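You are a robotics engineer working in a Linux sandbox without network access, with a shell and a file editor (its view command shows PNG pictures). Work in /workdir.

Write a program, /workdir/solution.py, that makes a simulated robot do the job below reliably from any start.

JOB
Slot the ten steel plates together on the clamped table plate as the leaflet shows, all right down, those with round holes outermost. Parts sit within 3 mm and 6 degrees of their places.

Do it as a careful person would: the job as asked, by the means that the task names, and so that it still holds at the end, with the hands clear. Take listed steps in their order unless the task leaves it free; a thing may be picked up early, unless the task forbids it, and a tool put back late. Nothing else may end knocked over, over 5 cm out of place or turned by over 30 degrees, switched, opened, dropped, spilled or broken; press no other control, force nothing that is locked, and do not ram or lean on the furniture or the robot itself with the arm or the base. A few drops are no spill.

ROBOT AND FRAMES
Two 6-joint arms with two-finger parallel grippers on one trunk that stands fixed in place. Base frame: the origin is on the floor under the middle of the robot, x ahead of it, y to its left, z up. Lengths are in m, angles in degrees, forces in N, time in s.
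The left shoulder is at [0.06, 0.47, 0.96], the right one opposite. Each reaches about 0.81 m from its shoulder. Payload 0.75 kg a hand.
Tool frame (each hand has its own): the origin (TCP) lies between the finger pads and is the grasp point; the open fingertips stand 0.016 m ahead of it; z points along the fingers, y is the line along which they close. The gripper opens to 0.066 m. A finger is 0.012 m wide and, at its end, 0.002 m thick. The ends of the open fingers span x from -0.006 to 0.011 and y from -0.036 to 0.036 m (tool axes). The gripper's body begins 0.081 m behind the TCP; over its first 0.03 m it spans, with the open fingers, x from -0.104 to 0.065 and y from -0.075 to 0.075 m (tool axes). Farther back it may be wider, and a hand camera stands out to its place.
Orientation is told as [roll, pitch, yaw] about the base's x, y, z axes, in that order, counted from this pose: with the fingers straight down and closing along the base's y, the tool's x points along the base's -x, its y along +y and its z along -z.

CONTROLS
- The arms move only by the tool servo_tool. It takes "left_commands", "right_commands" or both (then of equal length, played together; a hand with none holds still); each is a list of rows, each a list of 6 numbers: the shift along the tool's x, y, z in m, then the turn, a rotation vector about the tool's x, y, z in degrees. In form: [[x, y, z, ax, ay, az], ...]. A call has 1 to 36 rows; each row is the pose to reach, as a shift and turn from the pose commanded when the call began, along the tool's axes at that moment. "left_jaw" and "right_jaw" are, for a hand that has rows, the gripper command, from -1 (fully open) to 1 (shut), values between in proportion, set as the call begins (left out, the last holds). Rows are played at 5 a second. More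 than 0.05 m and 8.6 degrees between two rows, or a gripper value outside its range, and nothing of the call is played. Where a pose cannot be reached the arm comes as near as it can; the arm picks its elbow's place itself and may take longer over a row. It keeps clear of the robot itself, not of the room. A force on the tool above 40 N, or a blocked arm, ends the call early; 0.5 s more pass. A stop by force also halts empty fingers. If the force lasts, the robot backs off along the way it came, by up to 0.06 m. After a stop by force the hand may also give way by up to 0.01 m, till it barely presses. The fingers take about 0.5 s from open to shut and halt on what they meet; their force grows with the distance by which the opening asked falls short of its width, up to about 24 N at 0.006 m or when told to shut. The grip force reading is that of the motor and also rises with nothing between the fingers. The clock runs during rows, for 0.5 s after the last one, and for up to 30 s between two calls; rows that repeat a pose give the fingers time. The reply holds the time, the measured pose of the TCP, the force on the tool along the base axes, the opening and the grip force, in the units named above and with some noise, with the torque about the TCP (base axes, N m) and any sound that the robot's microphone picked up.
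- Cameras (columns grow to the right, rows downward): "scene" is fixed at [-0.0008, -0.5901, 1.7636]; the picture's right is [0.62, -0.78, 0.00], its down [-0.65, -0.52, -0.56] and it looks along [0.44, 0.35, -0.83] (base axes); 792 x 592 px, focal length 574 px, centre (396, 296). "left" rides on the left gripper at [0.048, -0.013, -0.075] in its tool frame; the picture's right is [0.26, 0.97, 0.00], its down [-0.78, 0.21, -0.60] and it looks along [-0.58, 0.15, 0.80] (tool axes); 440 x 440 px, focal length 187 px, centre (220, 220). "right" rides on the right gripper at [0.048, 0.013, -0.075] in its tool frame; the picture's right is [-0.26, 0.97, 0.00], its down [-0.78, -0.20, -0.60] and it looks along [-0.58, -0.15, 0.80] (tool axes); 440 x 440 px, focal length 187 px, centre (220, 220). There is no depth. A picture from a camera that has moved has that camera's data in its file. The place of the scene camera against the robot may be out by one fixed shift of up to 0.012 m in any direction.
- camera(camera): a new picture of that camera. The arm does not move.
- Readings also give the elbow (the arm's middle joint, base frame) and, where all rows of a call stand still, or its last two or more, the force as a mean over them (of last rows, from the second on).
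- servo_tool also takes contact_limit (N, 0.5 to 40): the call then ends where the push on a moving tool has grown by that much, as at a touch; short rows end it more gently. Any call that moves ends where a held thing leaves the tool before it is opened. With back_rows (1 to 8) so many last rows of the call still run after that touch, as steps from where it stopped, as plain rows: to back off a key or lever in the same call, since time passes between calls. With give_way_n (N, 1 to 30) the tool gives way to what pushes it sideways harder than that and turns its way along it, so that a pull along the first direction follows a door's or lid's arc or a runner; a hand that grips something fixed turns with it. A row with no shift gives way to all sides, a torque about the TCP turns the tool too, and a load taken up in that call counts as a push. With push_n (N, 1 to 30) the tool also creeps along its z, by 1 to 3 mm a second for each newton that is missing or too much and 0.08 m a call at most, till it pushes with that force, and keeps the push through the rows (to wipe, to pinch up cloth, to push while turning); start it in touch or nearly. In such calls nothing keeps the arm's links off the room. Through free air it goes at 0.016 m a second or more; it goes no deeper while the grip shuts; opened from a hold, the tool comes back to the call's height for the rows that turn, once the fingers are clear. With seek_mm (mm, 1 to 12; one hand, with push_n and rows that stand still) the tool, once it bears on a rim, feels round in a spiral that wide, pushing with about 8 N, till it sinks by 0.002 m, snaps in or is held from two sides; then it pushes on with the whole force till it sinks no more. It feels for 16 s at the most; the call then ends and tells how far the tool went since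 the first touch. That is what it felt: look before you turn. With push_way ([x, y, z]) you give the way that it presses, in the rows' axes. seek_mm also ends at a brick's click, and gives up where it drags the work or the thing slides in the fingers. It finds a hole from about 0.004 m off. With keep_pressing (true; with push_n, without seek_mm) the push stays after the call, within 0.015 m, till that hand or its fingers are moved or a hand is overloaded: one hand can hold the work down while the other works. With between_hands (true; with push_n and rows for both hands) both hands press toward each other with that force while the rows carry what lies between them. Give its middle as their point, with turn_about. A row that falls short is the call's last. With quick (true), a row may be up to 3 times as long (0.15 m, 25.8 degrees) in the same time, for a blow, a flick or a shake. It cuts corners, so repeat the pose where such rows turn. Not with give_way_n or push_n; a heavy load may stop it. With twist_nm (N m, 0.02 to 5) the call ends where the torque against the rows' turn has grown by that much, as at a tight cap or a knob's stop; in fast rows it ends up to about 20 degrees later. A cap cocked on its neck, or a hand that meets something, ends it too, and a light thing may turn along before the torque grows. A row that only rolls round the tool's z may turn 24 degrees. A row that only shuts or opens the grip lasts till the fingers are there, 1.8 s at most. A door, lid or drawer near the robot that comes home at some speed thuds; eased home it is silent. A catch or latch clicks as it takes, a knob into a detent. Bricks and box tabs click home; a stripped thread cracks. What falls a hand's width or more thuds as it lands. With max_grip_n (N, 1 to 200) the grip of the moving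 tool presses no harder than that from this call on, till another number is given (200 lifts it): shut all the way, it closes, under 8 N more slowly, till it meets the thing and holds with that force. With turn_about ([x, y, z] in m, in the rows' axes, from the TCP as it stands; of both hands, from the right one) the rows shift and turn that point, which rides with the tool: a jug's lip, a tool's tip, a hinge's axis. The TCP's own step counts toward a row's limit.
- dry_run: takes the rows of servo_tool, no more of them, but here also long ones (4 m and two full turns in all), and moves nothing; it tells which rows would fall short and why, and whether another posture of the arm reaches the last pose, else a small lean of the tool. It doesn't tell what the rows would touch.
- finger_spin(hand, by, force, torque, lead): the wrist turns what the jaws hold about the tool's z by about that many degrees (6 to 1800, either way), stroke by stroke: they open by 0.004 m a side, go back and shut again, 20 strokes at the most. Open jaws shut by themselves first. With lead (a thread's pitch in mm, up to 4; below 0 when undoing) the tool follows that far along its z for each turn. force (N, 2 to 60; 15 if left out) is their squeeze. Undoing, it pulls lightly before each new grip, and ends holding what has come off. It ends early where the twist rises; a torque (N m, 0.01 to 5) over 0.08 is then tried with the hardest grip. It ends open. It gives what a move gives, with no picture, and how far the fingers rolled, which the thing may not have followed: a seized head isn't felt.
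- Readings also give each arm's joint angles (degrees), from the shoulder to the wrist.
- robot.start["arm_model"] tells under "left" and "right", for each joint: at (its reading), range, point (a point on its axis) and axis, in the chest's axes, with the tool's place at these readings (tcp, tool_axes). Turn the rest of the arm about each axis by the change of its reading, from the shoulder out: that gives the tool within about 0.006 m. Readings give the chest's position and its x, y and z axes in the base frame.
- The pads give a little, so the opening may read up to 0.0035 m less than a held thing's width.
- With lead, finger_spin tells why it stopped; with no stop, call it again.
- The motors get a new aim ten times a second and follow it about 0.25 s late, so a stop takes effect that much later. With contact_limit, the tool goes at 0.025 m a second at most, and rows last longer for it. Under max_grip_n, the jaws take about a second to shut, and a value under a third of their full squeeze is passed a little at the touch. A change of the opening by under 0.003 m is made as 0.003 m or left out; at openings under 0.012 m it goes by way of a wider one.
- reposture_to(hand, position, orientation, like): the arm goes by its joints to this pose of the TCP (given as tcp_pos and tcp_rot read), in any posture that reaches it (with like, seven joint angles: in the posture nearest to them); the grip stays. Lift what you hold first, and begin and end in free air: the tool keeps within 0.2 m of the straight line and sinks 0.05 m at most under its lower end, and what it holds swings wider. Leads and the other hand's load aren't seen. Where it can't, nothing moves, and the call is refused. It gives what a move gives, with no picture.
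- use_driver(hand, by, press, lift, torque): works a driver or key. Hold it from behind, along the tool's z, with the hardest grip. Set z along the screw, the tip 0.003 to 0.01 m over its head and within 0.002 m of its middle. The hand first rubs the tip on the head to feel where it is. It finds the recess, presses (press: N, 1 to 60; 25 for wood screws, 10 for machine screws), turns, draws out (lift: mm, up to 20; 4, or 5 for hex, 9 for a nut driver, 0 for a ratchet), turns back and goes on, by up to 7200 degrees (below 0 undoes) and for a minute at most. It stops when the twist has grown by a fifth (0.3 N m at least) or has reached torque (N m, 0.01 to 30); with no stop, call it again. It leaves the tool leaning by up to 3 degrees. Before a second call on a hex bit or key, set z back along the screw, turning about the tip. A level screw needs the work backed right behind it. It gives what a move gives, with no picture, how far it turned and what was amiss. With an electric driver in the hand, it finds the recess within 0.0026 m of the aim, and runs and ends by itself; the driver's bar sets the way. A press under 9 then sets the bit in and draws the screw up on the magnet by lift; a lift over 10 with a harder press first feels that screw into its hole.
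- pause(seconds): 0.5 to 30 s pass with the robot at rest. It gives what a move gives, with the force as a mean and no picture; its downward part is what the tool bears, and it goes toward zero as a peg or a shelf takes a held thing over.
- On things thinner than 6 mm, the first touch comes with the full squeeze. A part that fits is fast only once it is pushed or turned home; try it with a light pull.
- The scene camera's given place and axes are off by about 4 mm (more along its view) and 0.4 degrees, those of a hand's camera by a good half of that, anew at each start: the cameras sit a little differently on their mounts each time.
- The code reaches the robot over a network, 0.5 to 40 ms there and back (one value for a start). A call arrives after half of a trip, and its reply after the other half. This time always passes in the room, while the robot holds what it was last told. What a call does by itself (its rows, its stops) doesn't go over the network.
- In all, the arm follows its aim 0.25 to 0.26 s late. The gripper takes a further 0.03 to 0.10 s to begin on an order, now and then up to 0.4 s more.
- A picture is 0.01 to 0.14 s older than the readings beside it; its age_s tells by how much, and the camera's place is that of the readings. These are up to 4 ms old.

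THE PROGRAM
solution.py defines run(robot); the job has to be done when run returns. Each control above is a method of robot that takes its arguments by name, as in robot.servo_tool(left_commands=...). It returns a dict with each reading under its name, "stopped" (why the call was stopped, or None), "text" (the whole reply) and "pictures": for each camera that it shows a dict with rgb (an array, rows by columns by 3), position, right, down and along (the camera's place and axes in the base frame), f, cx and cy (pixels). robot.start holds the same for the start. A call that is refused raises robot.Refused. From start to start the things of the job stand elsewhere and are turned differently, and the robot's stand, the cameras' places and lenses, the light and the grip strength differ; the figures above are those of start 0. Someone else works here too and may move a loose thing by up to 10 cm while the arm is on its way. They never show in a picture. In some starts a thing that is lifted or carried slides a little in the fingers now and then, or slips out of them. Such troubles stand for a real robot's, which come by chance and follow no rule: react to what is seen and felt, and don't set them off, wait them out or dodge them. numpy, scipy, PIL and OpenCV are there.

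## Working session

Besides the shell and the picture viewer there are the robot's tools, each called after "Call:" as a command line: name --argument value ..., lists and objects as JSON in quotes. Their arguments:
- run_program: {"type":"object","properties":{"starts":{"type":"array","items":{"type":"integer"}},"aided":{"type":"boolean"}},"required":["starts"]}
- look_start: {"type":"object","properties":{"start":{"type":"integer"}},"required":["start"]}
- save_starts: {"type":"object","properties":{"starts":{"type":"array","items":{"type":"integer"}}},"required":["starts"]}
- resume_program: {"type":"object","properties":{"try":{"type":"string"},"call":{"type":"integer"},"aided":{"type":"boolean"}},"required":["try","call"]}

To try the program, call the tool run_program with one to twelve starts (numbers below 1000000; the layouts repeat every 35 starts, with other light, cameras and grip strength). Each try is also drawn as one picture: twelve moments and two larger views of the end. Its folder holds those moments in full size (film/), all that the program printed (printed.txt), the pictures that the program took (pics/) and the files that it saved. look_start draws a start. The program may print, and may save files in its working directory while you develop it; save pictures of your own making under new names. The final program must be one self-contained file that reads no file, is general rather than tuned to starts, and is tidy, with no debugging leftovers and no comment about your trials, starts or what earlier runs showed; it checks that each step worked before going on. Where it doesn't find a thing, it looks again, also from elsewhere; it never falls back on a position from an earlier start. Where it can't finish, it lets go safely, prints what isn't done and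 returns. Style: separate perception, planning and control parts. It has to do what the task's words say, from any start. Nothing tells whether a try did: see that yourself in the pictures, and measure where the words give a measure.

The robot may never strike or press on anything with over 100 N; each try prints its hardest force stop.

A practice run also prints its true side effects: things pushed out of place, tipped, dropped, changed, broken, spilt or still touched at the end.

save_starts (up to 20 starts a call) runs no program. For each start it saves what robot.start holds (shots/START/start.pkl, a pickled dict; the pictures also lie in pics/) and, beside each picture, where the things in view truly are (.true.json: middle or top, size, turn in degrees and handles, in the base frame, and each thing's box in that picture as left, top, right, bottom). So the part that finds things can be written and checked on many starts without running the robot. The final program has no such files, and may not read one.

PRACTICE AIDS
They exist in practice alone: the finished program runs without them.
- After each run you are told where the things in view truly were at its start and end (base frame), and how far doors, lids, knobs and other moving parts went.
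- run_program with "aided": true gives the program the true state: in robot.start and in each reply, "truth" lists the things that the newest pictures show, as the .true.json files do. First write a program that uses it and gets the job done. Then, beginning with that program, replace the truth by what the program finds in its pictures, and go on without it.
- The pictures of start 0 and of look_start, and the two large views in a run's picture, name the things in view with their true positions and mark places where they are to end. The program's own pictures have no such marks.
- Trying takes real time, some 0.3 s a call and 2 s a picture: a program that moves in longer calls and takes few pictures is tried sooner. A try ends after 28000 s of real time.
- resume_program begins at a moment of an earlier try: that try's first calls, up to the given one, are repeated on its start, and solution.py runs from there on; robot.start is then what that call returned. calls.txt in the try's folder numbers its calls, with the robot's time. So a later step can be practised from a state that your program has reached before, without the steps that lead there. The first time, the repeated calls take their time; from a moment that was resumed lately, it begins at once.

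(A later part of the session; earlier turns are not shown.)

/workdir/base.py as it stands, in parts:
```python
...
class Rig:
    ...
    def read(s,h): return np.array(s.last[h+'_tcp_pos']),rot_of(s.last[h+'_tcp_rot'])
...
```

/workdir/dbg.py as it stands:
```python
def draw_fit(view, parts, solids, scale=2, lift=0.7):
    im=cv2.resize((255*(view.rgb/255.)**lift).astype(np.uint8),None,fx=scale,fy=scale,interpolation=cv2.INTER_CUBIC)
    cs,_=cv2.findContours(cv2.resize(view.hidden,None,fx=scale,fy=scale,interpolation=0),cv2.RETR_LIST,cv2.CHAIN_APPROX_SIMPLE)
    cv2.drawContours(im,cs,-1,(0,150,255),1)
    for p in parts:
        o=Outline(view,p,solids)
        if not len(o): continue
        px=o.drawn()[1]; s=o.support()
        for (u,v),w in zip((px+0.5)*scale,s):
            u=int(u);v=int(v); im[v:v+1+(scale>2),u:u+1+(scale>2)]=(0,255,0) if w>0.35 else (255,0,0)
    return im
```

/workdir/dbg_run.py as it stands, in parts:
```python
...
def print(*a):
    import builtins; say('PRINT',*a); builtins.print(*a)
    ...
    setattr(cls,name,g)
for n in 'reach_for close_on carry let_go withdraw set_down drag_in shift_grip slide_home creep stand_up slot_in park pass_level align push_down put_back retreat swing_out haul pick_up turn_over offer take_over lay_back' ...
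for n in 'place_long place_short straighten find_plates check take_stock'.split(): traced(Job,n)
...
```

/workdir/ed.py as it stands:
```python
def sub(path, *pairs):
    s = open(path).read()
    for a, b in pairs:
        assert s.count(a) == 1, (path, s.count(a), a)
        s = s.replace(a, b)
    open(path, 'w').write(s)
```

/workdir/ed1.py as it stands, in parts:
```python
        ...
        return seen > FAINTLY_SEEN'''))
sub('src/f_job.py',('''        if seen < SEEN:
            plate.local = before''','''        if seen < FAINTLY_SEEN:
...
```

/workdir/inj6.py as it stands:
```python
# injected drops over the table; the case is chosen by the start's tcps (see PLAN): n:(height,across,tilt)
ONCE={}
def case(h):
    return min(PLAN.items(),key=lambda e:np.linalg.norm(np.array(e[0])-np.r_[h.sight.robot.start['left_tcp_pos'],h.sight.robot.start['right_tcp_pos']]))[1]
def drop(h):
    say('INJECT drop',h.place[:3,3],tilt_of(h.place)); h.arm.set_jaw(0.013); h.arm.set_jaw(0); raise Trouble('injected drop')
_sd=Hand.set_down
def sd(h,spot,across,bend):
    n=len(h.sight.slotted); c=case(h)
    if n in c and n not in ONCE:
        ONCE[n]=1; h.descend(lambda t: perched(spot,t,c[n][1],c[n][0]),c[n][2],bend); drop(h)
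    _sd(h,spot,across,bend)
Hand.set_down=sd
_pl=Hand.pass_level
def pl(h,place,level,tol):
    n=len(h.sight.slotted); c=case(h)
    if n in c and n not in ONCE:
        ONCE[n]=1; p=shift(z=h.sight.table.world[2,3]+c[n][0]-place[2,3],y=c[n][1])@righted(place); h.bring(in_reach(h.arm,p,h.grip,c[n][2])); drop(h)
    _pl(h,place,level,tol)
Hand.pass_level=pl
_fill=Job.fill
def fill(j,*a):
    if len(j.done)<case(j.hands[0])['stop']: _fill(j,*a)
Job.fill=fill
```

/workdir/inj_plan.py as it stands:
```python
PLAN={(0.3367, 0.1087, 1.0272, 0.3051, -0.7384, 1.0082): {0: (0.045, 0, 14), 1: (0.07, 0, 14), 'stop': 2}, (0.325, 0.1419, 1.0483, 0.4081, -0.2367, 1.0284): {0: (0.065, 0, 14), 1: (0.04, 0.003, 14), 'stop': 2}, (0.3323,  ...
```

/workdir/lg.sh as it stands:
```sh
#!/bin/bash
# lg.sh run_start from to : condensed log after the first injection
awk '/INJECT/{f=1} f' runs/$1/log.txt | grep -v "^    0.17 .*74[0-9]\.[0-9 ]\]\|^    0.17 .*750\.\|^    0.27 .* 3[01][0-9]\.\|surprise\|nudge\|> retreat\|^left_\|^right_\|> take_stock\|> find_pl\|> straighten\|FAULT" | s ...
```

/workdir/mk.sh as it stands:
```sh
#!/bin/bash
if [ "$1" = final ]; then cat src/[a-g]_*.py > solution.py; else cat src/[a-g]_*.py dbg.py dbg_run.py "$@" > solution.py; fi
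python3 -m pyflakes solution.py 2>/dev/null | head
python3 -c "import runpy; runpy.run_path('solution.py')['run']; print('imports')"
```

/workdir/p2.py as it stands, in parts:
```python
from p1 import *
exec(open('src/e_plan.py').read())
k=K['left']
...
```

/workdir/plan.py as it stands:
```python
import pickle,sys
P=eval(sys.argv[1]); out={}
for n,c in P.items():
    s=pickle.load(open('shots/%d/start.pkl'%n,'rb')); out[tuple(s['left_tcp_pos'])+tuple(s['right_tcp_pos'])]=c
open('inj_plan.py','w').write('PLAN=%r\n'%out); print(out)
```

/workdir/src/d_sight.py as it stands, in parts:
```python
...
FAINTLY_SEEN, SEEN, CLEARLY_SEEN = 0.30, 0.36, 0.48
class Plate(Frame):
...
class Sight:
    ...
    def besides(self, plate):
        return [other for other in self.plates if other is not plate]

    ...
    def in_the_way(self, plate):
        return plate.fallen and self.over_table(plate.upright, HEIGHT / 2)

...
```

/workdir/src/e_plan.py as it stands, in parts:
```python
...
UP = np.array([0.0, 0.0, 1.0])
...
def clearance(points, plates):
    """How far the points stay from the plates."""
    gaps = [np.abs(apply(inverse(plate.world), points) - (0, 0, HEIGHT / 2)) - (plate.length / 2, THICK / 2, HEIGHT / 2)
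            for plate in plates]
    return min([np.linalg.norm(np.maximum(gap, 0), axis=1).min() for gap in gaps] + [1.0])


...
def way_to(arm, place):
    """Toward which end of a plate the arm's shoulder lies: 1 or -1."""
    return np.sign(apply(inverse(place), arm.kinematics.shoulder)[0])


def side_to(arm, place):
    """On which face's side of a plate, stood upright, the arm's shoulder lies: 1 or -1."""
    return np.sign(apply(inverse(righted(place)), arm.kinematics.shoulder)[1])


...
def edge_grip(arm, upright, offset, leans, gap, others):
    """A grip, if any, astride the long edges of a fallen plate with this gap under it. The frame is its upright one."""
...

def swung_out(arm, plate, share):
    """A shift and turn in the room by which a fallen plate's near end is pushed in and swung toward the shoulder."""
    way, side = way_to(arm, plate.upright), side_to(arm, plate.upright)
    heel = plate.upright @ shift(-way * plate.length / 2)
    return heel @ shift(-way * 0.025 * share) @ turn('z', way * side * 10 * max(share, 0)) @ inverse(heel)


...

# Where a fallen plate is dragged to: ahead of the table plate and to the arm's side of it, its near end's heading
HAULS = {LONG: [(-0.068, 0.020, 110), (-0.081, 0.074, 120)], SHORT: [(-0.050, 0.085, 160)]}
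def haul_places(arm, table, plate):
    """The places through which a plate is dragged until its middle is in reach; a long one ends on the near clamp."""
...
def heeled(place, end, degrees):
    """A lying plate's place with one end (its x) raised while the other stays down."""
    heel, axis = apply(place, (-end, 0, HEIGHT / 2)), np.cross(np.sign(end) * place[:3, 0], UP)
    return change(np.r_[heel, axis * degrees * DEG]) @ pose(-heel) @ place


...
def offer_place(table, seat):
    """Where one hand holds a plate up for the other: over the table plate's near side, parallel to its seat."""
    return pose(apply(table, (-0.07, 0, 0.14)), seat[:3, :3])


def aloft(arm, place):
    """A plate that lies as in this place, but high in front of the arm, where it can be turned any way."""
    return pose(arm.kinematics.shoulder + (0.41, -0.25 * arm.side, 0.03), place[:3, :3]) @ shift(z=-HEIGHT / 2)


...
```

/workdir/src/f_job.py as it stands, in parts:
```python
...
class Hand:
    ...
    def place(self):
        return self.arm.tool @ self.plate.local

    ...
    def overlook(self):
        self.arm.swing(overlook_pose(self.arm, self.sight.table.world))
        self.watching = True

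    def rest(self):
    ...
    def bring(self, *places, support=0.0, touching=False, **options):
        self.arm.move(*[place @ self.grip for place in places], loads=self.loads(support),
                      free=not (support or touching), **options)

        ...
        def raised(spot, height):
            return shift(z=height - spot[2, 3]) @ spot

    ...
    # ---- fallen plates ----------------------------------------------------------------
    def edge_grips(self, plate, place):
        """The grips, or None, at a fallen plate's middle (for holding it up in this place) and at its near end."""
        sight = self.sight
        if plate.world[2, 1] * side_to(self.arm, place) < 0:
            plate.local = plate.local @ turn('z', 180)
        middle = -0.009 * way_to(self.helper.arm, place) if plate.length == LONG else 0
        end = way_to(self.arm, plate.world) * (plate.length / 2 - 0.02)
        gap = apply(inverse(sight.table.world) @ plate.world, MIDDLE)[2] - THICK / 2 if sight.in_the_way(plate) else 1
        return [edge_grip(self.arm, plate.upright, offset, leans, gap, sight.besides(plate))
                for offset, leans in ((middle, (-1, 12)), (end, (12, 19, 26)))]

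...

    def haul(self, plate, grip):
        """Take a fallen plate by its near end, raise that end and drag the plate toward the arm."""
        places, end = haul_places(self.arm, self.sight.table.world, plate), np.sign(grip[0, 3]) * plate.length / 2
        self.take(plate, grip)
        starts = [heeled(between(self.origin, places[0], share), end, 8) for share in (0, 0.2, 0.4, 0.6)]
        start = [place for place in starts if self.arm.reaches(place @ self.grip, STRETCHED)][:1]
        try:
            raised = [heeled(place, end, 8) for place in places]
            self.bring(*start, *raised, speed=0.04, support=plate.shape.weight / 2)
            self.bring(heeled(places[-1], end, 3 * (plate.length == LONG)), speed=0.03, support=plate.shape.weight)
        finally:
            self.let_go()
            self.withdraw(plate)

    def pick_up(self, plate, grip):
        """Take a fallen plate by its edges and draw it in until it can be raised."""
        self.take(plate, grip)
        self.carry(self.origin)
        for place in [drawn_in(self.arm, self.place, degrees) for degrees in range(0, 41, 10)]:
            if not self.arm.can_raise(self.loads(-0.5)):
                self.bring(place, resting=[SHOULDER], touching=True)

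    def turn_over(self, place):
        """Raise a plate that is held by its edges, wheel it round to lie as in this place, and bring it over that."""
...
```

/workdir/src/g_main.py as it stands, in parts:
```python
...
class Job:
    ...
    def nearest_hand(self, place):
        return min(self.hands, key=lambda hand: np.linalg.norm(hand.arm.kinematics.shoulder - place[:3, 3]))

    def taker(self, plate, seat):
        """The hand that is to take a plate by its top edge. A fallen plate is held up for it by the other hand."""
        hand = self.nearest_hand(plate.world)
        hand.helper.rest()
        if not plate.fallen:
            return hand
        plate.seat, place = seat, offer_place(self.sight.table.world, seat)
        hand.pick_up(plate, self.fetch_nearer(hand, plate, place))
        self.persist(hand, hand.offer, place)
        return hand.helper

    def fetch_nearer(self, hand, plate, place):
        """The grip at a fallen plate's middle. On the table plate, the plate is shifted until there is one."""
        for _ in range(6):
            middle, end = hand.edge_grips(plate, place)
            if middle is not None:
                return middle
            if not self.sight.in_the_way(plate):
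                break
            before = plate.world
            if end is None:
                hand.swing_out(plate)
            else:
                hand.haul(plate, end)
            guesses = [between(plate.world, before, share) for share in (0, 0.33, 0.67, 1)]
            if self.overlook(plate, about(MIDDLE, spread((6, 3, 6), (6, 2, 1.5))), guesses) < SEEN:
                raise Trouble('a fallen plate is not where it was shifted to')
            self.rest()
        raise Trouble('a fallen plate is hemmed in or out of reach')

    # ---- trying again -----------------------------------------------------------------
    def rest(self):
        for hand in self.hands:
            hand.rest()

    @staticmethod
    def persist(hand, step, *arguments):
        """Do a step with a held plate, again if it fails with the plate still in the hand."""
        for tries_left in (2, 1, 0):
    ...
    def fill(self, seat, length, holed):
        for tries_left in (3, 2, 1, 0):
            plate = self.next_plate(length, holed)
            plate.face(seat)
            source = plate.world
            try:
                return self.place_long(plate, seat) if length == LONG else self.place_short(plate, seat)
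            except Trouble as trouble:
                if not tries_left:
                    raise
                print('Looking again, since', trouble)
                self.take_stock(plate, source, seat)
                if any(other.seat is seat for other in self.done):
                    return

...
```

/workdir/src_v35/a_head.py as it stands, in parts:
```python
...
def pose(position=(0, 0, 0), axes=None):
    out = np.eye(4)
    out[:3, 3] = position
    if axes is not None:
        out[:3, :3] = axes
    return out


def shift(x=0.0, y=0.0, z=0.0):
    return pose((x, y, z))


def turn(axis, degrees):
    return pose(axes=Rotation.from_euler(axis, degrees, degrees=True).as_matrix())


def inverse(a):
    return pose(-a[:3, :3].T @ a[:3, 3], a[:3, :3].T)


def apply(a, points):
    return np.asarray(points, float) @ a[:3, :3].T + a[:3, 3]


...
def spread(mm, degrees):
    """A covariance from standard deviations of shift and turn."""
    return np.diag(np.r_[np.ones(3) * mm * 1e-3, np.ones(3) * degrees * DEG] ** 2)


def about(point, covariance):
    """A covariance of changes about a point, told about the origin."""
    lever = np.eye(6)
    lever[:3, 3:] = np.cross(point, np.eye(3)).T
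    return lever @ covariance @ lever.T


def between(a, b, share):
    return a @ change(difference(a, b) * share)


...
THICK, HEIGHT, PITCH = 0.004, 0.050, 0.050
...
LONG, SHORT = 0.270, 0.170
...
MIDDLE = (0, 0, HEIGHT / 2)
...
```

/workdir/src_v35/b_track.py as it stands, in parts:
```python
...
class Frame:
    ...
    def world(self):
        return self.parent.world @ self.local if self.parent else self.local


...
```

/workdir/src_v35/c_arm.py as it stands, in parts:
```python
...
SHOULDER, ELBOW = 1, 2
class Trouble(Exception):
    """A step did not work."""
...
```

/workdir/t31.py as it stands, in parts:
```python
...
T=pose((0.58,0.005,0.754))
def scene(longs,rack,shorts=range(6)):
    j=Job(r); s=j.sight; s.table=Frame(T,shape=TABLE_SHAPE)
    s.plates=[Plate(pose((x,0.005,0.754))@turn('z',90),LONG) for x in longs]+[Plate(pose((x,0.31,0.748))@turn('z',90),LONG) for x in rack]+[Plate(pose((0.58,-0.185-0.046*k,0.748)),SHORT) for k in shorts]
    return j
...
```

```bash
cd /workdir; ./lg.sh 040_start8 20 75
```

```text
> let_go c88
> withdraw c89
   go r [ 0.1 -1.2 -2.7 -0.2  0.1 -0.3] q [ 37.  30.  97.   7.  39. 148.] F [-0.7, -1.5, -6.0] w 0.0625
      plate moved [-1.6 -0.2  0.3  0.1  0.2 -0.5] sup [0.68 0.61] ERR [ 0.1 -0.5  0.4] yaw -0.4 tilt 90.6/90
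> pick_up c96
> reach_for c96
   go r [ 0.6 -0.7  1.4 -0.1 -0.1  0.1] q [ 42.  58.  44.   2.  70. 158.] F [2.6, 3.1, 3.9] w 0.0655
      plate moved [-0.6  0.4 -0.4 -0.1 -0.  -0.2] sup [0.66] ERR [ 0.8 -0.2  0.9] yaw -0.4 tilt 90.5/90
   go r [ 0.5 -1.3 -0.3 -0.2  0.1  0. ] q [ 42.  60.  45.   2.  67. 157.] F [-3.0, -2.6, 2.5] w 0.0655
      plate moved [-0.  -0.   0.1 -0.1  0.   0.2] sup [0.6] ERR [ 0.7 -0.2  0.9] yaw -0.4 tilt 90.4/90
   go r [-1.5 -2.3  0.9 -0.5  0.5 -0.2] q [ 42.  61.  45.   2.  66. 158.] F [-13.0, -13.7, 6.3] w 0.0655
> close_on c102
#30 c104 GLANCE [ 0.6 -1.  -1.2  0.2 -0.1  0.3] sup 0.60
> carry c104
   go r [ 0.7 -0.9 -2.3 -0.   0.1  0.1] q [ 40.  62.  38.   7.  74. 155.] F [-3.6, -2.0, -8.4] w 0.0496
   go r [-0.7 -0.2 -6.  -0.2  0.2 -0. ] q [ 39.  62.  31.  10.  83. 156.] F [1.3, 3.0, -9.2] w 0.0496
   go r [ 0.5 -0.3 -2.1 -0.1 -0.1 -0. ] q [ 39.  62.  30.  11.  84. 156.] F [-2.4, -1.7, -8.7] w 0.0496
   go r [ 2.6  1.   8.1  0.2 -0.5  0.1] q [ 39.  63.  27.  11.  86. 156.] F [-8.7, -5.4, -7.9] w 0.0496
   go r [ 0.2 -0.1  1.2  0.  -0.2 -0.2] q [ 39.  63.  27.   8. 102.  89.] F [5.9, 5.4, -2.1] w 0.0496
   go r [ 0.  -0.5  3.3  0.1 -0.   0.2] q [ 40.  63.  26.   8. 112.  90.] F [-4.3, -4.0, -4.3] w 0.0496
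   go r [-0.7 -0.4  1.4 -0.   0.3  0.1] q [ 40.  63.  27.   8. 121.  93.] F [-2.5, -2.3, -4.3] w 0.0496
> offer c111
#31 c112 GLANCE [-0.2  0.  -0.2 -0.1  0.1 -0. ] sup 0.64
> turn_over c112
PRINT Once more, since the right arm does not reach that far
> offer c112
#32 c113 GLANCE [ 0.  0. -0. -0.  0. -0.] sup 0.65
> turn_over c113
PRINT Once more, since the right arm does not reach that far
> offer c113
#33 c114 GLANCE [ 0.  0. -0.  0. -0. -0.] sup 0.65
> turn_over c114
PRINT Looking again, since the right arm does not reach that far
> put_back c114
> lay_back c114
   go r [-0.4  1.3  0.8 -0.  -0.   0.3] q [ 43.  59.  45.   1.  67. 158.] F [0.9, 0.7, 0.0] w 0.0496
   go r [-1.6  0.6 -0.7 -0.2  0.1 -0.3] q [ 42.  61.  46.   2.  65. 158.] F [-2.0, -1.7, 4.4] w 0.0496
> let_go c116
> withdraw c117
   go r [ 0.7 -0.9 -1.3 -0.   0.1 -0.2] q [ 42.  58.  45.   1.  69. 158.] F [-1.1, -1.1, -5.2] w 0.0627
   go r [-0.6  0.  -0.4  0.2 -0.1  0.2] q [ 42.  54.  35.   1.  82. 158.] F [-0.6, -0.5, -6.0] w 0.0627
SURVEY True table [ -0.1  -2.5 -11.9   0.    0.   -0.2]
    0.27 False  [518.9 -76.4 762.7] yaw -119.7 holes 0.01 [0.57 0.54 0.   0.   0.49 0.44 0.  ]
SURVEY True table [ -0.1  -2.5 -11.9   0.    0.   -0.2]
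    0.27 False  [518.9 -76.4 762.7] yaw -119.7 holes 0.01 [0.57 0.54 0.   0.   0.49 0.44 0.  ]
=== plate [ 0.52 -0.08  0.75] to [0.6  0.   0.74] call 150
> pick_up c150
> reach_for c150
   go r [ 0.8 -0.6  0.2 -0.3  0.1 -0. ] q [ 42.  58.  44.   1.  70. 158.] F [-2.0, -4.0, 2.0] w 0.0657
      plate moved [-0.2  0.3 -0.  -0.1 -0.1 -0.2] sup [0.67] ERR [0.  0.7 0.8] yaw 0.1 tilt 90.3/90
   go r [0.3 1.  2.6 0.2 0.  0.1] q [ 42.  59.  45.   2.  67. 158.] F [3.4, 3.0, 3.1] w 0.0657
      plate moved [ 0.5 -0.4  0.2 -0.   0.   0.2] sup [0.63] ERR [-0.4  0.3  0.4] yaw 0.1 tilt 90.3/90
   go r [ 0.4  0.3  1.5  0.1 -0.1  0. ] q [ 42.  61.  46.   2.  65. 158.] F [2.3, 0.3, 3.5] w 0.0657
> close_on c156
#46 c158 GLANCE [ 0.1 -0.5 -1.1  0.3 -0.1  0.2] sup 0.61
> carry c158
```

```bash
cd /workdir && for s in 1 2 4 10; do echo == $s; ./lg.sh 040_start$s 1 2000 | grep -B7 "Once more, since the .* does not reach" | head -9; done
```

```text
== 1
   go r [-0.2  0.5  0.8  0.   0.1  0. ] q [ 37.  62.  30.  15.  86. 157.] F [-3.4, -2.9, -8.8] w 0.0498
   go r [-0.1  0.3  1.3  0.1 -0.   0.1] q [ 37.  62.  30.  16.  86. 157.] F [-7.8, -4.4, -3.1] w 0.0498
   go r [-0.3 -0.9 -0.4 -0.7  1.  -0. ] q [ 37.  62.  31.  12. 101.  91.] F [-1.0, -1.0, -3.4] w 0.0498
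   go r [-0.2 -1.4  0.2 -0.8  1.1  0.3] q [ 37.  61.  32.  12. 111.  93.] F [7.6, 5.3, -3.8] w 0.0498
> offer c381
#106 c382 GLANCE [-0.2 -0.2  0.  -0.   0.   0. ] sup 0.70
> turn_over c382
PRINT Once more, since the right arm does not reach that far
> offer c382
== 2
   go r [ 0.1  0.  -0.2 -0.  -0.1 -0.1] q [ 46.  60.  36.   1.  89. -39.] F [7.3, 6.1, -2.7] w 0.0496
   go r [-1.9 -2.6 -1.7 -0.8  0.6  0.1] q [ 45.  60.  37.  -4.  91. -88.] F [-12.5, -13.1, -6.3] w 0.0496
   go r [ 1.2  0.7  1.1  0.  -0.4 -0. ] q [ 46.  60.  36.  -4. 100. -88.] F [11.4, 12.4, -7.6] w 0.0496
   go r [-2.1 -3.1 -2.8 -0.8  0.6  0.1] q [ 45.  60.  38.  -4. 111. -88.] F [-4.9, -5.7, -5.0] w 0.0496
> offer c384
#102 c385 GLANCE [ 0.1 -0.2  0.1 -0.4  0.1 -0.3] sup 0.66
> turn_over c385
PRINT Once more, since the right arm does not reach that far
> offer c385
== 4
   go l [-0.2 -0.5 -2.   0.1 -0.1 -0.3] q [ 35.  55.  45.  23.  77. 159.] F [0.1, -0.6, -8.9] w 0.049
   go l [ 1.3 -1.6  1.5 -0.2 -0.4  0.1] q [ 35.  55.  44.  24.  77. 159.] F [2.0, -0.9, -7.9] w 0.049
   go l [-0.6 -0.5  0.1 -0.1  0.  -0.1] q [ 35.  55.  45.  24.  77. 159.] F [6.3, -4.6, -2.1] w 0.049
   go l [-1.4  1.7 -1.2  0.4  0.6 -0.1] q [ 36.  55.  46.   7. 106.  88.] F [-5.1, 3.7, -4.0] w 0.049
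> offer c212
#60 c213 GLANCE [0.2 0.1 0.  1.8 0.1 0.2] sup 0.69
> turn_over c213
PRINT Once more, since the left arm does not reach that far
> offer c213
== 10
   go l [-0.7  0.8 -3.4  0.   0.3  0.2] q [ 38.  57.  40.  13.  79. 153.] F [-4.9, 4.0, -4.2] w 0.0498
   go l [ 1.6  0.4  0.2  0.  -0.3 -0. ] q [ 38.  57.  39.  13.  79. 153.] F [-3.9, 4.7, -8.0] w 0.0498
   go l [ 2.5 -1.9  1.8 -0.9 -0.8 -0.1] q [38. 57. 39.  7. 95. 87.] F [15.3, -12.8, -5.4] w 0.0498
   go l [-1.1  0.6 -1.5 -0.   0.2 -0. ] q [ 39.  57.  40.   6. 106.  90.] F [7.1, -5.4, -1.9] w 0.0498
> offer c166
#46 c167 GLANCE [-0.1 -0.1 -0.3 -1.   0.1  0.2] sup 0.74
> turn_over c167
PRINT Once more, since the left arm does not reach that far
> offer c167
```

```bash
cd /workdir && ./lg.sh 040_start1 1 2000 | grep -v "^   go\|plate moved\|GLANCE" | head -24; echo; ./lg.sh 040_start10 1 2000 | awk '/INJECT/{n++} n>1' | head -70
```

```text
INJECT drop [ 0.61 -0.    0.8 ] 12.90944740977193
PRINT Looking again, since injected drop
> let_go c43
SURVEY False table [ 6.4 -8.1 -5.8  0.   0.   0.4]
SURVEY True table [ 6.4 -8.1 -5.8  0.   0.   0.4]
    0.27 False  [581.3   2.7 757. ] yaw 98.3 holes 0.01 [0.53 0.54 0.39 0.   0.53 0.01 0.  ]
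=== plate [ 0.59 -0.01  0.75] to [ 0.61 -0.    0.75] call 79
> swing_out c79
> swing_out c96
> swing_out c113
> swing_out c130
> swing_out c147
> swing_out c164
PRINT Looking again, since a fallen plate is hemmed in or out of reach
SURVEY True table [ 6.4 -8.1 -5.8  0.   0.   0.4]
    0.27 False  [577.5  25.4 757.2] yaw 94.9 holes 0.01 [0.54 0.58 0.46 0.   0.44 0.3  0.  ]
SURVEY True table [ 6.4 -8.1 -5.8  0.   0.   0.4]
    0.27 False  [577.5  25.4 757.2] yaw 94.9 holes 0.01 [0.54 0.58 0.46 0.   0.44 0.3  0.  ]
=== plate [0.58 0.02 0.75] to [ 0.61 -0.    0.75] call 211
> haul c211
> reach_for c211
> close_on c217
> let_go c221
> withdraw c222

INJECT drop [0.66 0.08 0.77] 16.30874603951477
PRINT Looking again, since injected drop
> let_go c350
   go r [ 0.1 -0.6  1.   0.  -0.2 -0. ] q [ 47.  50.  52. -36.  47.  57.] F [-0.1, -1.4, -5.0] w 0.0661
   go l [ 0.9 -0.1  3.1 -0.2 -0.3  0.1] q [ 27.  61.  30.  23.  59. 101.] F [-0.5, 0.0, -5.1] w 0.0129
SURVEY False table [  3.2   2.7 -14.9   0.    0.   -0.1]
SURVEY True table [  3.2   2.7 -14.9   0.    0.   -0.1]
    0.27 True  [656.9  76.2 759.9] yaw 90.6 holes 0.47 [0.65 0.55 0.66 0.65 0.52 0.19 0.15 0.  ]
> reach_for c386
   go l [ 2.3 -0.2  0.5  0.  -0.1  0. ] q [ 27.  62.  35.  28.  68. 105.] F [-20.0, 9.3, 0.4] w 0.0198
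      plate moved [ 0.1  0.6  0.   0.3  0.  -0. ] sup [0.66] ERR [-0.5  0.1 -0.2] yaw -0.0 tilt 7.7/8
   go l [ 1.1 -0.   3.4 -0.2 -0.4  0.1] q [ 27.  62.  38.  28.  65. 103.] F [3.7, -2.6, 3.2] w 0.0198
      plate moved [ 0.   0.2  0.2  0.3 -0.   0. ] sup [0.69] ERR [-0.6  0.1 -0. ] yaw 0.0 tilt 7.4/8
   go l [ 0.2 -0.   0.9 -0.1 -0.1  0.1] q [ 27.  64.  37.  29.  64. 102.] F [-12.2, 6.4, 2.5] w 0.0198
> stand_up c393
   go l [ 0.3 -0.9  2.  -0.1  0.  -0.3] q [ 27.  65.  37.  26.  61. 102.] F [-6.4, 4.2, 0.8] w 0.0125
      plate moved [ 0.3  1.5  0.  -5.6  0.1 -0. ] sup [0.68 0.66] ERR [-0.7  0.3 -0.1] yaw -0.0 tilt 2.4/2
> withdraw c396
   go l [ 0.1  0.2 -1.3  0.2  0.2  0. ] q [ 27.  62.  34.  25.  66. 104.] F [-2.6, 1.5, -5.4] w 0.0167
   go l [-0.1 -0.   3.   0.  -0.1 -0. ] q [ 27.  59.  30.  24.  72. 107.] F [-3.9, 1.9, -5.5] w 0.0167
=== plate [0.66 0.08 0.75] to [0.66 0.01 0.74] call 403
> haul c403
> reach_for c403
   go l [-0.5  1.  -2.   0.1  0.3 -0.2] q [ 20.  67.  30.  22.  74. 102.] F [-19.4, 6.7, 2.3] w 0.0657
      plate moved [-0.1 -0.4 -0.9  0.1 -0.  -0.3] sup [0.68] ERR [0.8 0.2 0.3] yaw 0.6 tilt 90.4/90
   go l [ 1.5  0.   3.8 -0.2  0.1  0.1] q [ 20.  67.  32.  22.  70. 100.] F [20.6, -7.0, -2.6] w 0.0657
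      plate moved [-0.  -0.1 -0.1  0.   0.  -0.2] sup [0.68] ERR [0.9 0.2 0.2] yaw 0.6 tilt 90.4/90
   go l [ 0.1  0.7 -0.6 -0.1  0.1  0. ] q [20. 67. 37. 22. 64. 98.] F [23.3, -7.2, -4.5] w 0.0657
> close_on c409
#115 c411 GLANCE [-0.   0.   0.   0.  -0.1  0. ] sup 0.61
   STOPPED call 412 time_s: 953.4
> let_go c412
> withdraw c413
   go l [ -3.5  -0.9 -14.2   0.7   1.6  -1.1] q [ 25.  40.  72.   9.  51. 128.] F [-1.8, 1.5, -6.1] w 0.0631
PRINT Looking again, since the left arm was stopped: stopped in row 20 (left hand): the arm was blocked; the commanded pose is now the measured one
   go l [ -2.5   0.4 -11.9   0.7   1.3  -1.1] q [ 25.  39.  69.   8.  58. 128.] F [-2.3, 0.3, -5.5] w 0.0631
SURVEY False table [  3.2   2.7 -14.9   0.    0.   -0.1]
SURVEY True table [  3.2   2.7 -14.9   0.    0.   -0.1]
    0.27 True  [674.9 141.1 763.2] yaw -56.7 holes 0.54 [0.55 0.53 0.53 0.66 0.47 0.57 0.38 0.  ]
=== plate [0.68 0.14 0.75] to [0.66 0.01 0.74] call 448
> swing_out c448
   go l [-0.4  1.1  1.6  0.4  0.2  0.6] q [  32.   43.   69.  -22.   53. -105.] F [13.3, -8.8, -2.6] w 0.0631
   go l [ 3.   0.3  8.9 -0.1 -0.8 -0.1] q [  32.   47.   68.  -23.   50. -105.] F [-9.3, 5.1, 8.8] w 0.0631
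   go l [ 3.4 -4.7 11.3 -0.2 -1.6 -0.6] q [  33.   49.   68.  -24.   48. -104.] F [1.6, -0.9, 11.2] w 0.0623
   go l [ 2.7 -4.7 11.6  0.  -1.4 -1.1] q [  33.   49.   68.  -24.   48. -105.] F [1.5, -4.3, 14.6] w 0.0619
   go l [29.2 47.6  9.1  3.1 -0.5  0.3] q [ 34.  55.  57. -27.  59. -94.] F [-4.4, 26.0, 12.4] w 0.0646
   go l [ 0.1  0.4  0.8 -0.  -0.1  0.1] q [ 37.  48.  57. -23.  64. -96.] F [-1.7, 1.7, -5.3] w 0.0631
      plate moved [-0.   0.4  0.3 -0.3 -0.  -0.3] sup [0.59 0.52] ERR [ 0.2 -0.1  0.7] yaw 0.2 tilt 89.7/90
> swing_out c465
   go l [ 0.7  0.5  2.9 -0.1 -0.1  0.6] q [  32.   44.   66.  -21.   56. -107.] F [13.6, -9.3, -2.5] w 0.0631
   go l [ 1.   1.7  0.5 -0.  -0.   0.2] q [  32.   48.   68.  -22.   50. -105.] F [1.2, 0.1, 7.9] w 0.0631
   go l [ 6.2 -0.5 12.5 -0.1 -1.5 -0.6] q [  32.   49.   68.  -23.   48. -105.] F [3.6, -1.5, 14.7] w 0.0627
   go l [ 5.7 -0.3 12.2  0.1 -1.4 -0.8] q [  32.   49.   68.  -23.   48. -105.] F [-2.8, 3.5, 14.9] w 0.0623
   go l [28.7 47.8  7.6  3.1 -0.6  0.9] q [ 34.  55.  56. -27.  60. -94.] F [-4.2, 26.8, 12.7] w 0.0646
   go l [-0.7 -0.5  0.1 -0.1 -0.   0. ] q [ 38.  48.  57. -22.  65. -96.] F [-0.8, 1.8, -5.8] w 0.0631
      plate moved [ 0.1  0.1  0.   0.   0.  -0. ] sup [0.59 0.52] ERR [ 0.2 -0.1  0.8] yaw 0.2 tilt 89.7/90
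> swing_out c482
   go l [-0.6  0.5  0.9 -0.3  0.2  0.3] q [  32.   44.   66.  -20.   56. -108.] F [13.5, -9.5, -1.8] w 0.0631
   go l [ 0.7  0.6  0.6 -0.1 -0.2 -0.2] q [  32.   48.   68.  -22.   50. -106.] F [1.0, 0.1, 10.2] w 0.0627
   go l [ 6.4 -1.4 11.7  0.1 -1.3 -0.7] q [  32.   49.   67.  -23.   49. -106.] F [-6.5, 6.2, 16.5] w 0.0627
   go l [ 7.3 -1.3 10.8  0.1 -1.8 -1. ] q [  32.   49.   67.  -24.   48. -105.] F [12.1, -6.6, 18.2] w 0.0623
   go l [28.8 46.9  6.8  3.2 -0.4  0.6] q [ 34.  56.  56. -27.  60. -94.] F [-3.1, 25.9, 16.3] w 0.0646
   go l [-2.  -1.  -0.3 -0.2 -0.   0.1] q [ 38.  48.  57. -22.  65. -96.] F [-1.8, 1.5, -5.2] w 0.0631
      plate moved [-6.  -0.  -7.1 -0.2 -2.7 -0.1] sup [0.6 0.5] ERR [ 0.3 -0.1  0.8] yaw 0.4 tilt 89.5/90
> swing_out c499
   go l [-0.6  0.2  0.1 -0.1  0.2  0.1] q [  32.   44.   66.  -21.   56. -108.] F [11.0, -8.2, -2.1] w 0.0631
   go l [ 1.5  1.6  0.2  0.1 -0.3 -0.1] q [  32.   48.   68.  -23.   50. -105.] F [0.4, 0.7, 12.7] w 0.0627
   go l [ 5.5  0.2 12.2  0.3 -1.5 -0.7] q [  32.   49.   68.  -24.   48. -105.] F [2.4, 1.6, 18.9] w 0.0627
   go l [ 5.5  0.3 12.2  0.2 -1.5 -0.8] q [  32.   49.   68.  -24.   48. -105.] F [2.1, 1.9, 19.7] w 0.0623
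   go l [28.7 47.   5.8  3.3 -0.5  0.5] q [ 34.  56.  56. -27.  60. -94.] F [-2.8, 26.5, 18.6] w 0.0646
```

```bash
cd /workdir && for s in 1 2 4 10; do echo == $s; ./lg.sh 040_start$s 1 2000 | grep "INJECT\|PRINT\|^    0.27\|> haul\|> swing_out\|> pick_up\|> take_over\|> lay_back" | uniq | cut -c1-110; done
```

```text
== 1
INJECT drop [ 0.61 -0.    0.8 ] 12.90944740977193
PRINT Looking again, since injected drop
    0.27 False  [581.3   2.7 757. ] yaw 98.3 holes 0.01 [0.53 0.54 0.39 0.   0.53 0.01 0.  ]
> swing_out c79
> swing_out c96
> swing_out c113
> swing_out c130
> swing_out c147
> swing_out c164
PRINT Looking again, since a fallen plate is hemmed in or out of reach
    0.27 False  [577.5  25.4 757.2] yaw 94.9 holes 0.01 [0.54 0.58 0.46 0.   0.44 0.3  0.  ]
> haul c211
> pick_up c229
> take_over c263
INJECT drop [ 0.56 -0.    0.83] 14.501972403914227
PRINT Looking again, since injected drop
    0.27 False STRAY [ 595.2 -471.4  740.3] yaw -0.3 holes 0.14 [0.   0.   0.   0.   0.24 0.6  0.25]
    0.27 False  [532.4 -12.  758.4] yaw 95.9 holes 0.01 [0.52 0.71 0.33 0.   0.67 0.3  0.  ]
> haul c349
> pick_up c367
PRINT Once more, since the right arm does not reach that far
PRINT Looking again, since the right arm does not reach that far
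> lay_back c384
    0.27 False  [519.  -79.2 762.8] yaw -117.2 holes 0.02 [0.52 0.53 0.   0.   0.43 0.48 0.  ]
> pick_up c420
> take_over c453
PRINT Not done: 8 plates are not slotted in, and 0 are not right down.
== 2
INJECT drop [0.61 0.   0.81] 14.438630896795765
PRINT Looking again, since injected drop
    0.27 False  [584.9  21.9 756.1] yaw 88.0 holes 0.01 [0.56 0.61 0.55 0.09 0.49 0.64 0.  ]
> haul c79
PRINT Looking again, since the left arm was stopped: stopped in row 5 (left hand): the held thing left the too
    0.27 False  [579.   23.9 756.3] yaw 90.7 holes 0.01 [0.56 0.62 0.5  0.   0.49 0.59 0.  ]
> haul c122
> pick_up c140
> take_over c174
INJECT drop [0.56 0.   0.79] 14.235690094940564
PRINT Looking again, since injected drop
    0.27 False STRAY [ 586.1 -471.   741. ] yaw 179.6 holes 0.12 [0.   0.   0.   0.   0.24 0.54 0.28]
    0.27 False  [531.7  -0.1 760.1] yaw 101.2 holes 0.01 [0.54 0.73 0.4  0.   0.61 0.26 0.  ]
> haul c279
PRINT Looking again, since the right arm was stopped: stopped in row 29 (right hand): the held thing left the 
    0.27 False  [507.  -75.  765.2] yaw -126.6 holes 0.01 [0.63 0.62 0.   0.   0.55 0.49 0.  ]
> pick_up c322
PRINT Looking again, since the right arm was stopped: stopped in row 8 (right hand): the held thing left the t
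    0.27 False  [476.8 -75.2 749.5] yaw -96.2 holes 0.01 [0.06 0.   0.49 0.   0.   0.54 0.  ]
> pick_up c369
PRINT Once more, since the right arm does not reach that far
PRINT Giving up, since the right arm does not reach that far
> lay_back c387
PRINT Not done: 9 plates are not slotted in, and 0 are not right down.
== 4
INJECT drop [0.56 0.01 0.83] 13.996501320097996
PRINT Looking again, since injected drop
    0.27 False  [516.8  -0.  759.7] yaw 102.3 holes 0.01 [0.72 0.   0.37 0.   0.72 0.34 0.   0.51 0.53 0.   0.
> haul c138
> pick_up c156
PRINT Looking again, since the left arm was stopped: stopped in row 6 (left hand): the held thing left the too
    0.27 False  [505.3  90.4 765.8] yaw -52.6 holes 0.01 [0.49 0.45 0.42 0.   0.48 0.   0.  ]
> pick_up c199
PRINT Once more, since the left arm does not reach that far
PRINT Looking again, since the left arm does not reach that far
> lay_back c215
    0.27 False  [488.3  68.5 755.4] yaw -57.3 holes 0.01 [0.58 0.   0.44 0.   0.63 0.   0.  ]
> pick_up c251
PRINT Giving up, since the left hand did not get hold of the plate
PRINT Not done: 9 plates are not slotted in, and 0 are not right down.
== 10
INJECT drop [0.56 0.01 0.78] 14.30064095193372
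PRINT Looking again, since injected drop
    0.27 False  [541.3  -2.5 761.1] yaw 97.3 holes 0.00 [0.48 0.75 0.41 0.   0.47 0.46 0.22 0.  ]
> haul c134
> pick_up c152
PRINT Once more, since the left arm does not reach that far
PRINT Looking again, since the left arm does not reach that far
> lay_back c169
    0.27 False  [515.9  88.7 763.1] yaw -60.7 holes 0.00 [0.54 0.51 0.36 0.   0.45 0.52 0.   0.  ]
> pick_up c207
PRINT Once more, since the left arm does not reach that far
PRINT Looking again, since the left arm does not reach that far
> lay_back c224
    0.27 False  [512.6  90.9 764.4] yaw 119.8 holes 0.00 [0.56 0.5  0.4  0.   0.45 0.5  0.   0.  ]
> pick_up c262
> take_over c294
INJECT drop [0.66 0.08 0.77] 16.30874603951477
PRINT Looking again, since injected drop
    0.27 True  [656.9  76.2 759.9] yaw 90.6 holes 0.47 [0.65 0.55 0.66 0.65 0.52 0.19 0.15 0.  ]
> haul c403
PRINT Looking again, since the left arm was stopped: stopped in row 20 (left hand): the arm was blocked; the c
    0.27 True  [674.9 141.1 763.2] yaw -56.7 holes 0.54 [0.55 0.53 0.53 0.66 0.47 0.57 0.38 0.  ]
> swing_out c448
> swing_out c465
> swing_out c482
> swing_out c499
> swing_out c516
PRINT Looking again, since the left arm was stopped: stopped in row 15 (left hand): the force on the tool pass
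    0.27 True  [674.7 141.1 763.2] yaw 123.3 holes 0.53 [0.56 0.52 0.51 0.67 0.46 0.53 0.4  0.  ]
> swing_out c560
> swing_out c577
PRINT Giving up, since the left arm was stopped: stopped in row 16 (left hand): the force on the tool passed i
PRINT Not done: 8 plates are not slotted in, and 0 are not right down.
```

```bash
cd /workdir && cat > e.py <<'E'
exec(open('ed.py').read())
def cut(path,a,b,new=''):
    s=open(path).read(); i=s.index(a); j=s.index(b,i); open(path,'w').write(s[:i]+new+s[j:])
cut('src/e_plan.py','def swung_out(','# Where a fallen plate is dragged to')
cut('src/f_job.py','    def edge_grips(','    def haul(','''    def grip_on_edges(self, plate, offset, leans):
        sight = self.sight
        gap = apply(inverse(sight.table.world) @ plate.world, MIDDLE)[2] - THICK / 2 if sight.in_the_way(plate) else 1
        return edge_grip(self.arm, plate.upright, offset, leans, gap, sight.besides(plate))

    def lifting_grip(self, plate, place):
        """The grip, if any, at a fallen plate's middle for holding it up in this place."""
        if plate.world[2, 1] * side_to(self.arm, place) < 0:
            plate.local = plate.local @ turn('z', 180)
        return self.grip_on_edges(plate, -0.009 * way_to(self.helper.arm, place) * (plate.length == LONG), (-1, 12))

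    def hauling_grip(self, plate):
        """The grip, if any, at the near end of a plate that lies on the table plate with nothing barring its way."""
        sight, end = self.sight, way_to(self.arm, plate.world) * (plate.length / 2 - 0.02)
        goal = heeled(haul_places(self.arm, sight.table.world, plate)[0], end, 8)
        way = np.vstack([apply(between(plate.world, goal, share), plate.shape.points) for share in (0.4, 0.7, 1)])
        free = sight.in_the_way(plate) and clearance(way + UP * THICK, sight.besides(plate))
        return self.grip_on_edges(plate, end, (12, 19, 26)) if free else None

''')
sub('src/f_job.py',
('"""Take a fallen plate by its edges and draw it in until it can be raised."""','"""Take a fallen plate by its edges, draw it in until the shoulder can lift it, and raise it."""'),
("""                self.bring(place, resting=[SHOULDER], touching=True)
""","""                self.bring(place, resting=[SHOULDER], touching=True)
        self.bring(aloft(self.arm, self.origin), speed=0.12)
"""))
cut('src/g_main.py','    def taker(','    # ---- trying again','''    def taker(self, plate, seat):
        """The hand that is to take a plate by its top edge. A fallen plate is held up for it by the other hand."""
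        if plate.fallen:
            plate.seat, place = seat, offer_place(self.sight.table.world, seat)
            hand, grip = self.fetch_nearer(plate, place)
            hand.pick_up(plate, grip)
            self.persist(hand, hand.offer, place)
            return hand.helper
        hand = self.nearest_hand(plate.world)
        hand.helper.rest()
        return hand

    def fetch_nearer(self, plate, place):
        """The hand and the grip for a fallen plate's middle. If there is none, the plate is dragged nearer first."""
        for _ in range(3):
            self.rest()
            nearest, before = self.nearest_hand(plate.upright), plate.world
            grip = nearest.lifting_grip(plate, place)
            if grip is not None:
                return nearest, grip
            haulers = [hand for hand in (nearest, nearest.helper) if hand.hauling_grip(plate) is not None]
            if not haulers:
                break
            before = plate.world
            haulers[0].haul(plate, haulers[0].hauling_grip(plate))
            guesses = [between(plate.world, before, share) for share in (0, 0.33, 0.67, 1)]
            if self.overlook(plate, about(MIDDLE, spread((6, 3, 6), (6, 2, 1.5))), guesses) < SEEN:
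                raise Trouble('a fallen plate is not where it was dragged to')
        raise Trouble('a fallen plate is hemmed in or out of reach')

''')
sub('src/g_main.py',("nearest, before = self.nearest_hand(plate.upright), plate.world","nearest = self.nearest_hand(plate.upright)"),
("for tries_left in (3, 2, 1, 0):","for tries_left in (5, 4, 3, 2, 1, 0):"))
E
python3 e.py; cat > t35.py <<'E'
exec(open('t31.py').read().split("def test")[0])
def test(name,j,mid,yaw,way,L=LONG):
    p=Plate(pose(mid)@turn('z',yaw)@turn('x',way)@shift(z=-HEIGHT/2),L); j.sight.plates.append(p)
    seat=T@turn('z',90*(L==LONG)); place=offer_place(T,seat)
    f=lambda m: None if m is None else np.degrees(np.arcsin(m[0,2])).round()
    print(name,[(h.arm.hand,f(h.lifting_grip(p,place)),f(h.hauling_grip(p))) for h in j.hands])
test('a',scene([],[0.502,0.554,0.606]),(0.579,-0.004,0.756),85,-90)
test('a1',scene([],[0.502,0.554,0.606]),(0.606,0.006,0.756),98.3,-90)
test('a2',scene([],[0.502,0.554,0.606]),(0.58,0.011,0.756),90,-90)
test('a3',scene([],[0.502,0.554,0.606]),(0.625,0.011,0.756),90,90)
test('b',scene([0.605],[0.554,0.606]),(0.527,0.011,0.756),90,-90)
test('b1',scene([0.605],[0.554,0.606]),(0.566,0.0,0.758),97.3,-90)
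test('b1',scene([0.605],[0.554,0.606]),(0.557,-0.01,0.758),95.9,-90)
test('b1',scene([0.605],[0.554,0.606]),(0.556,0.005,0.758),101.2,-90)
test('b2',scene([0.605],[0.554,0.606]),(0.576,0.011,0.756),90,90)
test('c',scene([0.605,0.555],[0.554]),(0.682,0.076,0.76),90,90)
test('d2',scene([0.605,0.555,0.655],[]),(0.526,0.011,0.756),90,90)
test('d3',scene([0.605,0.555,0.655],[]),(0.48,0.011,0.763),90,90)
test('d4',scene([0.605,0.555,0.655],[]),(0.508,0.0,0.763),97,90)
test('e',scene([0.605,0.555,0.655,0.505],[],[0,1,2,3]),(0.58,-0.03,0.806),0,90,SHORT)
test('e',scene([0.605,0.555,0.655,0.505],[],[0,1,2,3]),(0.58,0.03,0.806),0,90,SHORT)
E
python3 t35.py
```

```text
a [('left', None, None), ('right', None, np.float64(-12.0))]
a1 [('left', None, np.float64(26.0)), ('right', None, None)]
a2 [('left', None, np.float64(19.0)), ('right', None, np.float64(-26.0))]
a3 [('left', None, None), ('right', None, None)]
b [('left', None, np.float64(12.0)), ('right', None, np.float64(-12.0))]
b1 [('left', None, np.float64(26.0)), ('right', None, None)]
b1 [('left', None, np.float64(12.0)), ('right', None, None)]
b1 [('left', None, np.float64(12.0)), ('right', None, None)]
b2 [('left', None, None), ('right', None, None)]
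c [('left', None, None), ('right', None, None)]
d2 [('left', None, None), ('right', None, None)]
d3 [('left', np.float64(-12.0), None), ('right', np.float64(12.0), None)]
d4 [('left', np.float64(-12.0), None), ('right', None, None)]
e [('left', None, None), ('right', None, np.float64(-19.0))]
e [('left', None, np.float64(19.0)), ('right', None, None)]
```

```bash
cd /workdir && python3 plan.py "{1:{0:(0.045,0,14),1:(0.07,0,14),'stop':2},2:{0:(0.065,0,14),1:(0.04,0.003,14),'stop':2},4:{1:(0.075,0,14),3:(0.06,0,14),'stop':4},8:{0:(0.02,0.006,14),1:(0.02,0.006,14),'stop':2},10:{1:(0.03,0.004,14),3:(0.02,0.0,14),'stop':4},12:{4:(0.1,0.0,25),5:(0.1,0,25),'stop':6},14:{0:(0.016,0,14),3:(0.016,0,14),'stop':4},17:{0:(0.03,0,14),2:(0.016,0,14),'stop':4}}" >/dev/null && ./mk.sh inj_plan.py inj6.py && sed -i 's/ swing_out haul/ haul/' dbg_run.py && ./mk.sh inj_plan.py inj6.py
```

```text
Traceback (most recent call last):
  File "<string>", line 1, in <module>
    import runpy; runpy.run_path('solution.py')['run']; print('imports')
                  ~~~~~~~~~~~~~~^^^^^^^^^^^^^^^
  File "solution.py", line 2279, in <module>
    for n in 'reach_for close_on carry let_go withdraw set_down drag_in shift_grip slide_home creep stand_up slot_in park pass_level align push_down put_back retreat swing_out haul pick_up turn_over offer take_over lay_back'.split(): traced(Hand,n)
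                                                                                                                                                                                                                                          ~~~~~~^^^^^^^^
  File "solution.py", line 2272, in traced
    f=getattr(cls,name)
AttributeError: type object 'Hand' has no attribute 'swing_out'
```

```bash
cd /workdir && sed -i 's/ swing_out haul/ haul/' dbg_run.py && ./mk.sh inj_plan.py inj6.py
```

```text
imports
```

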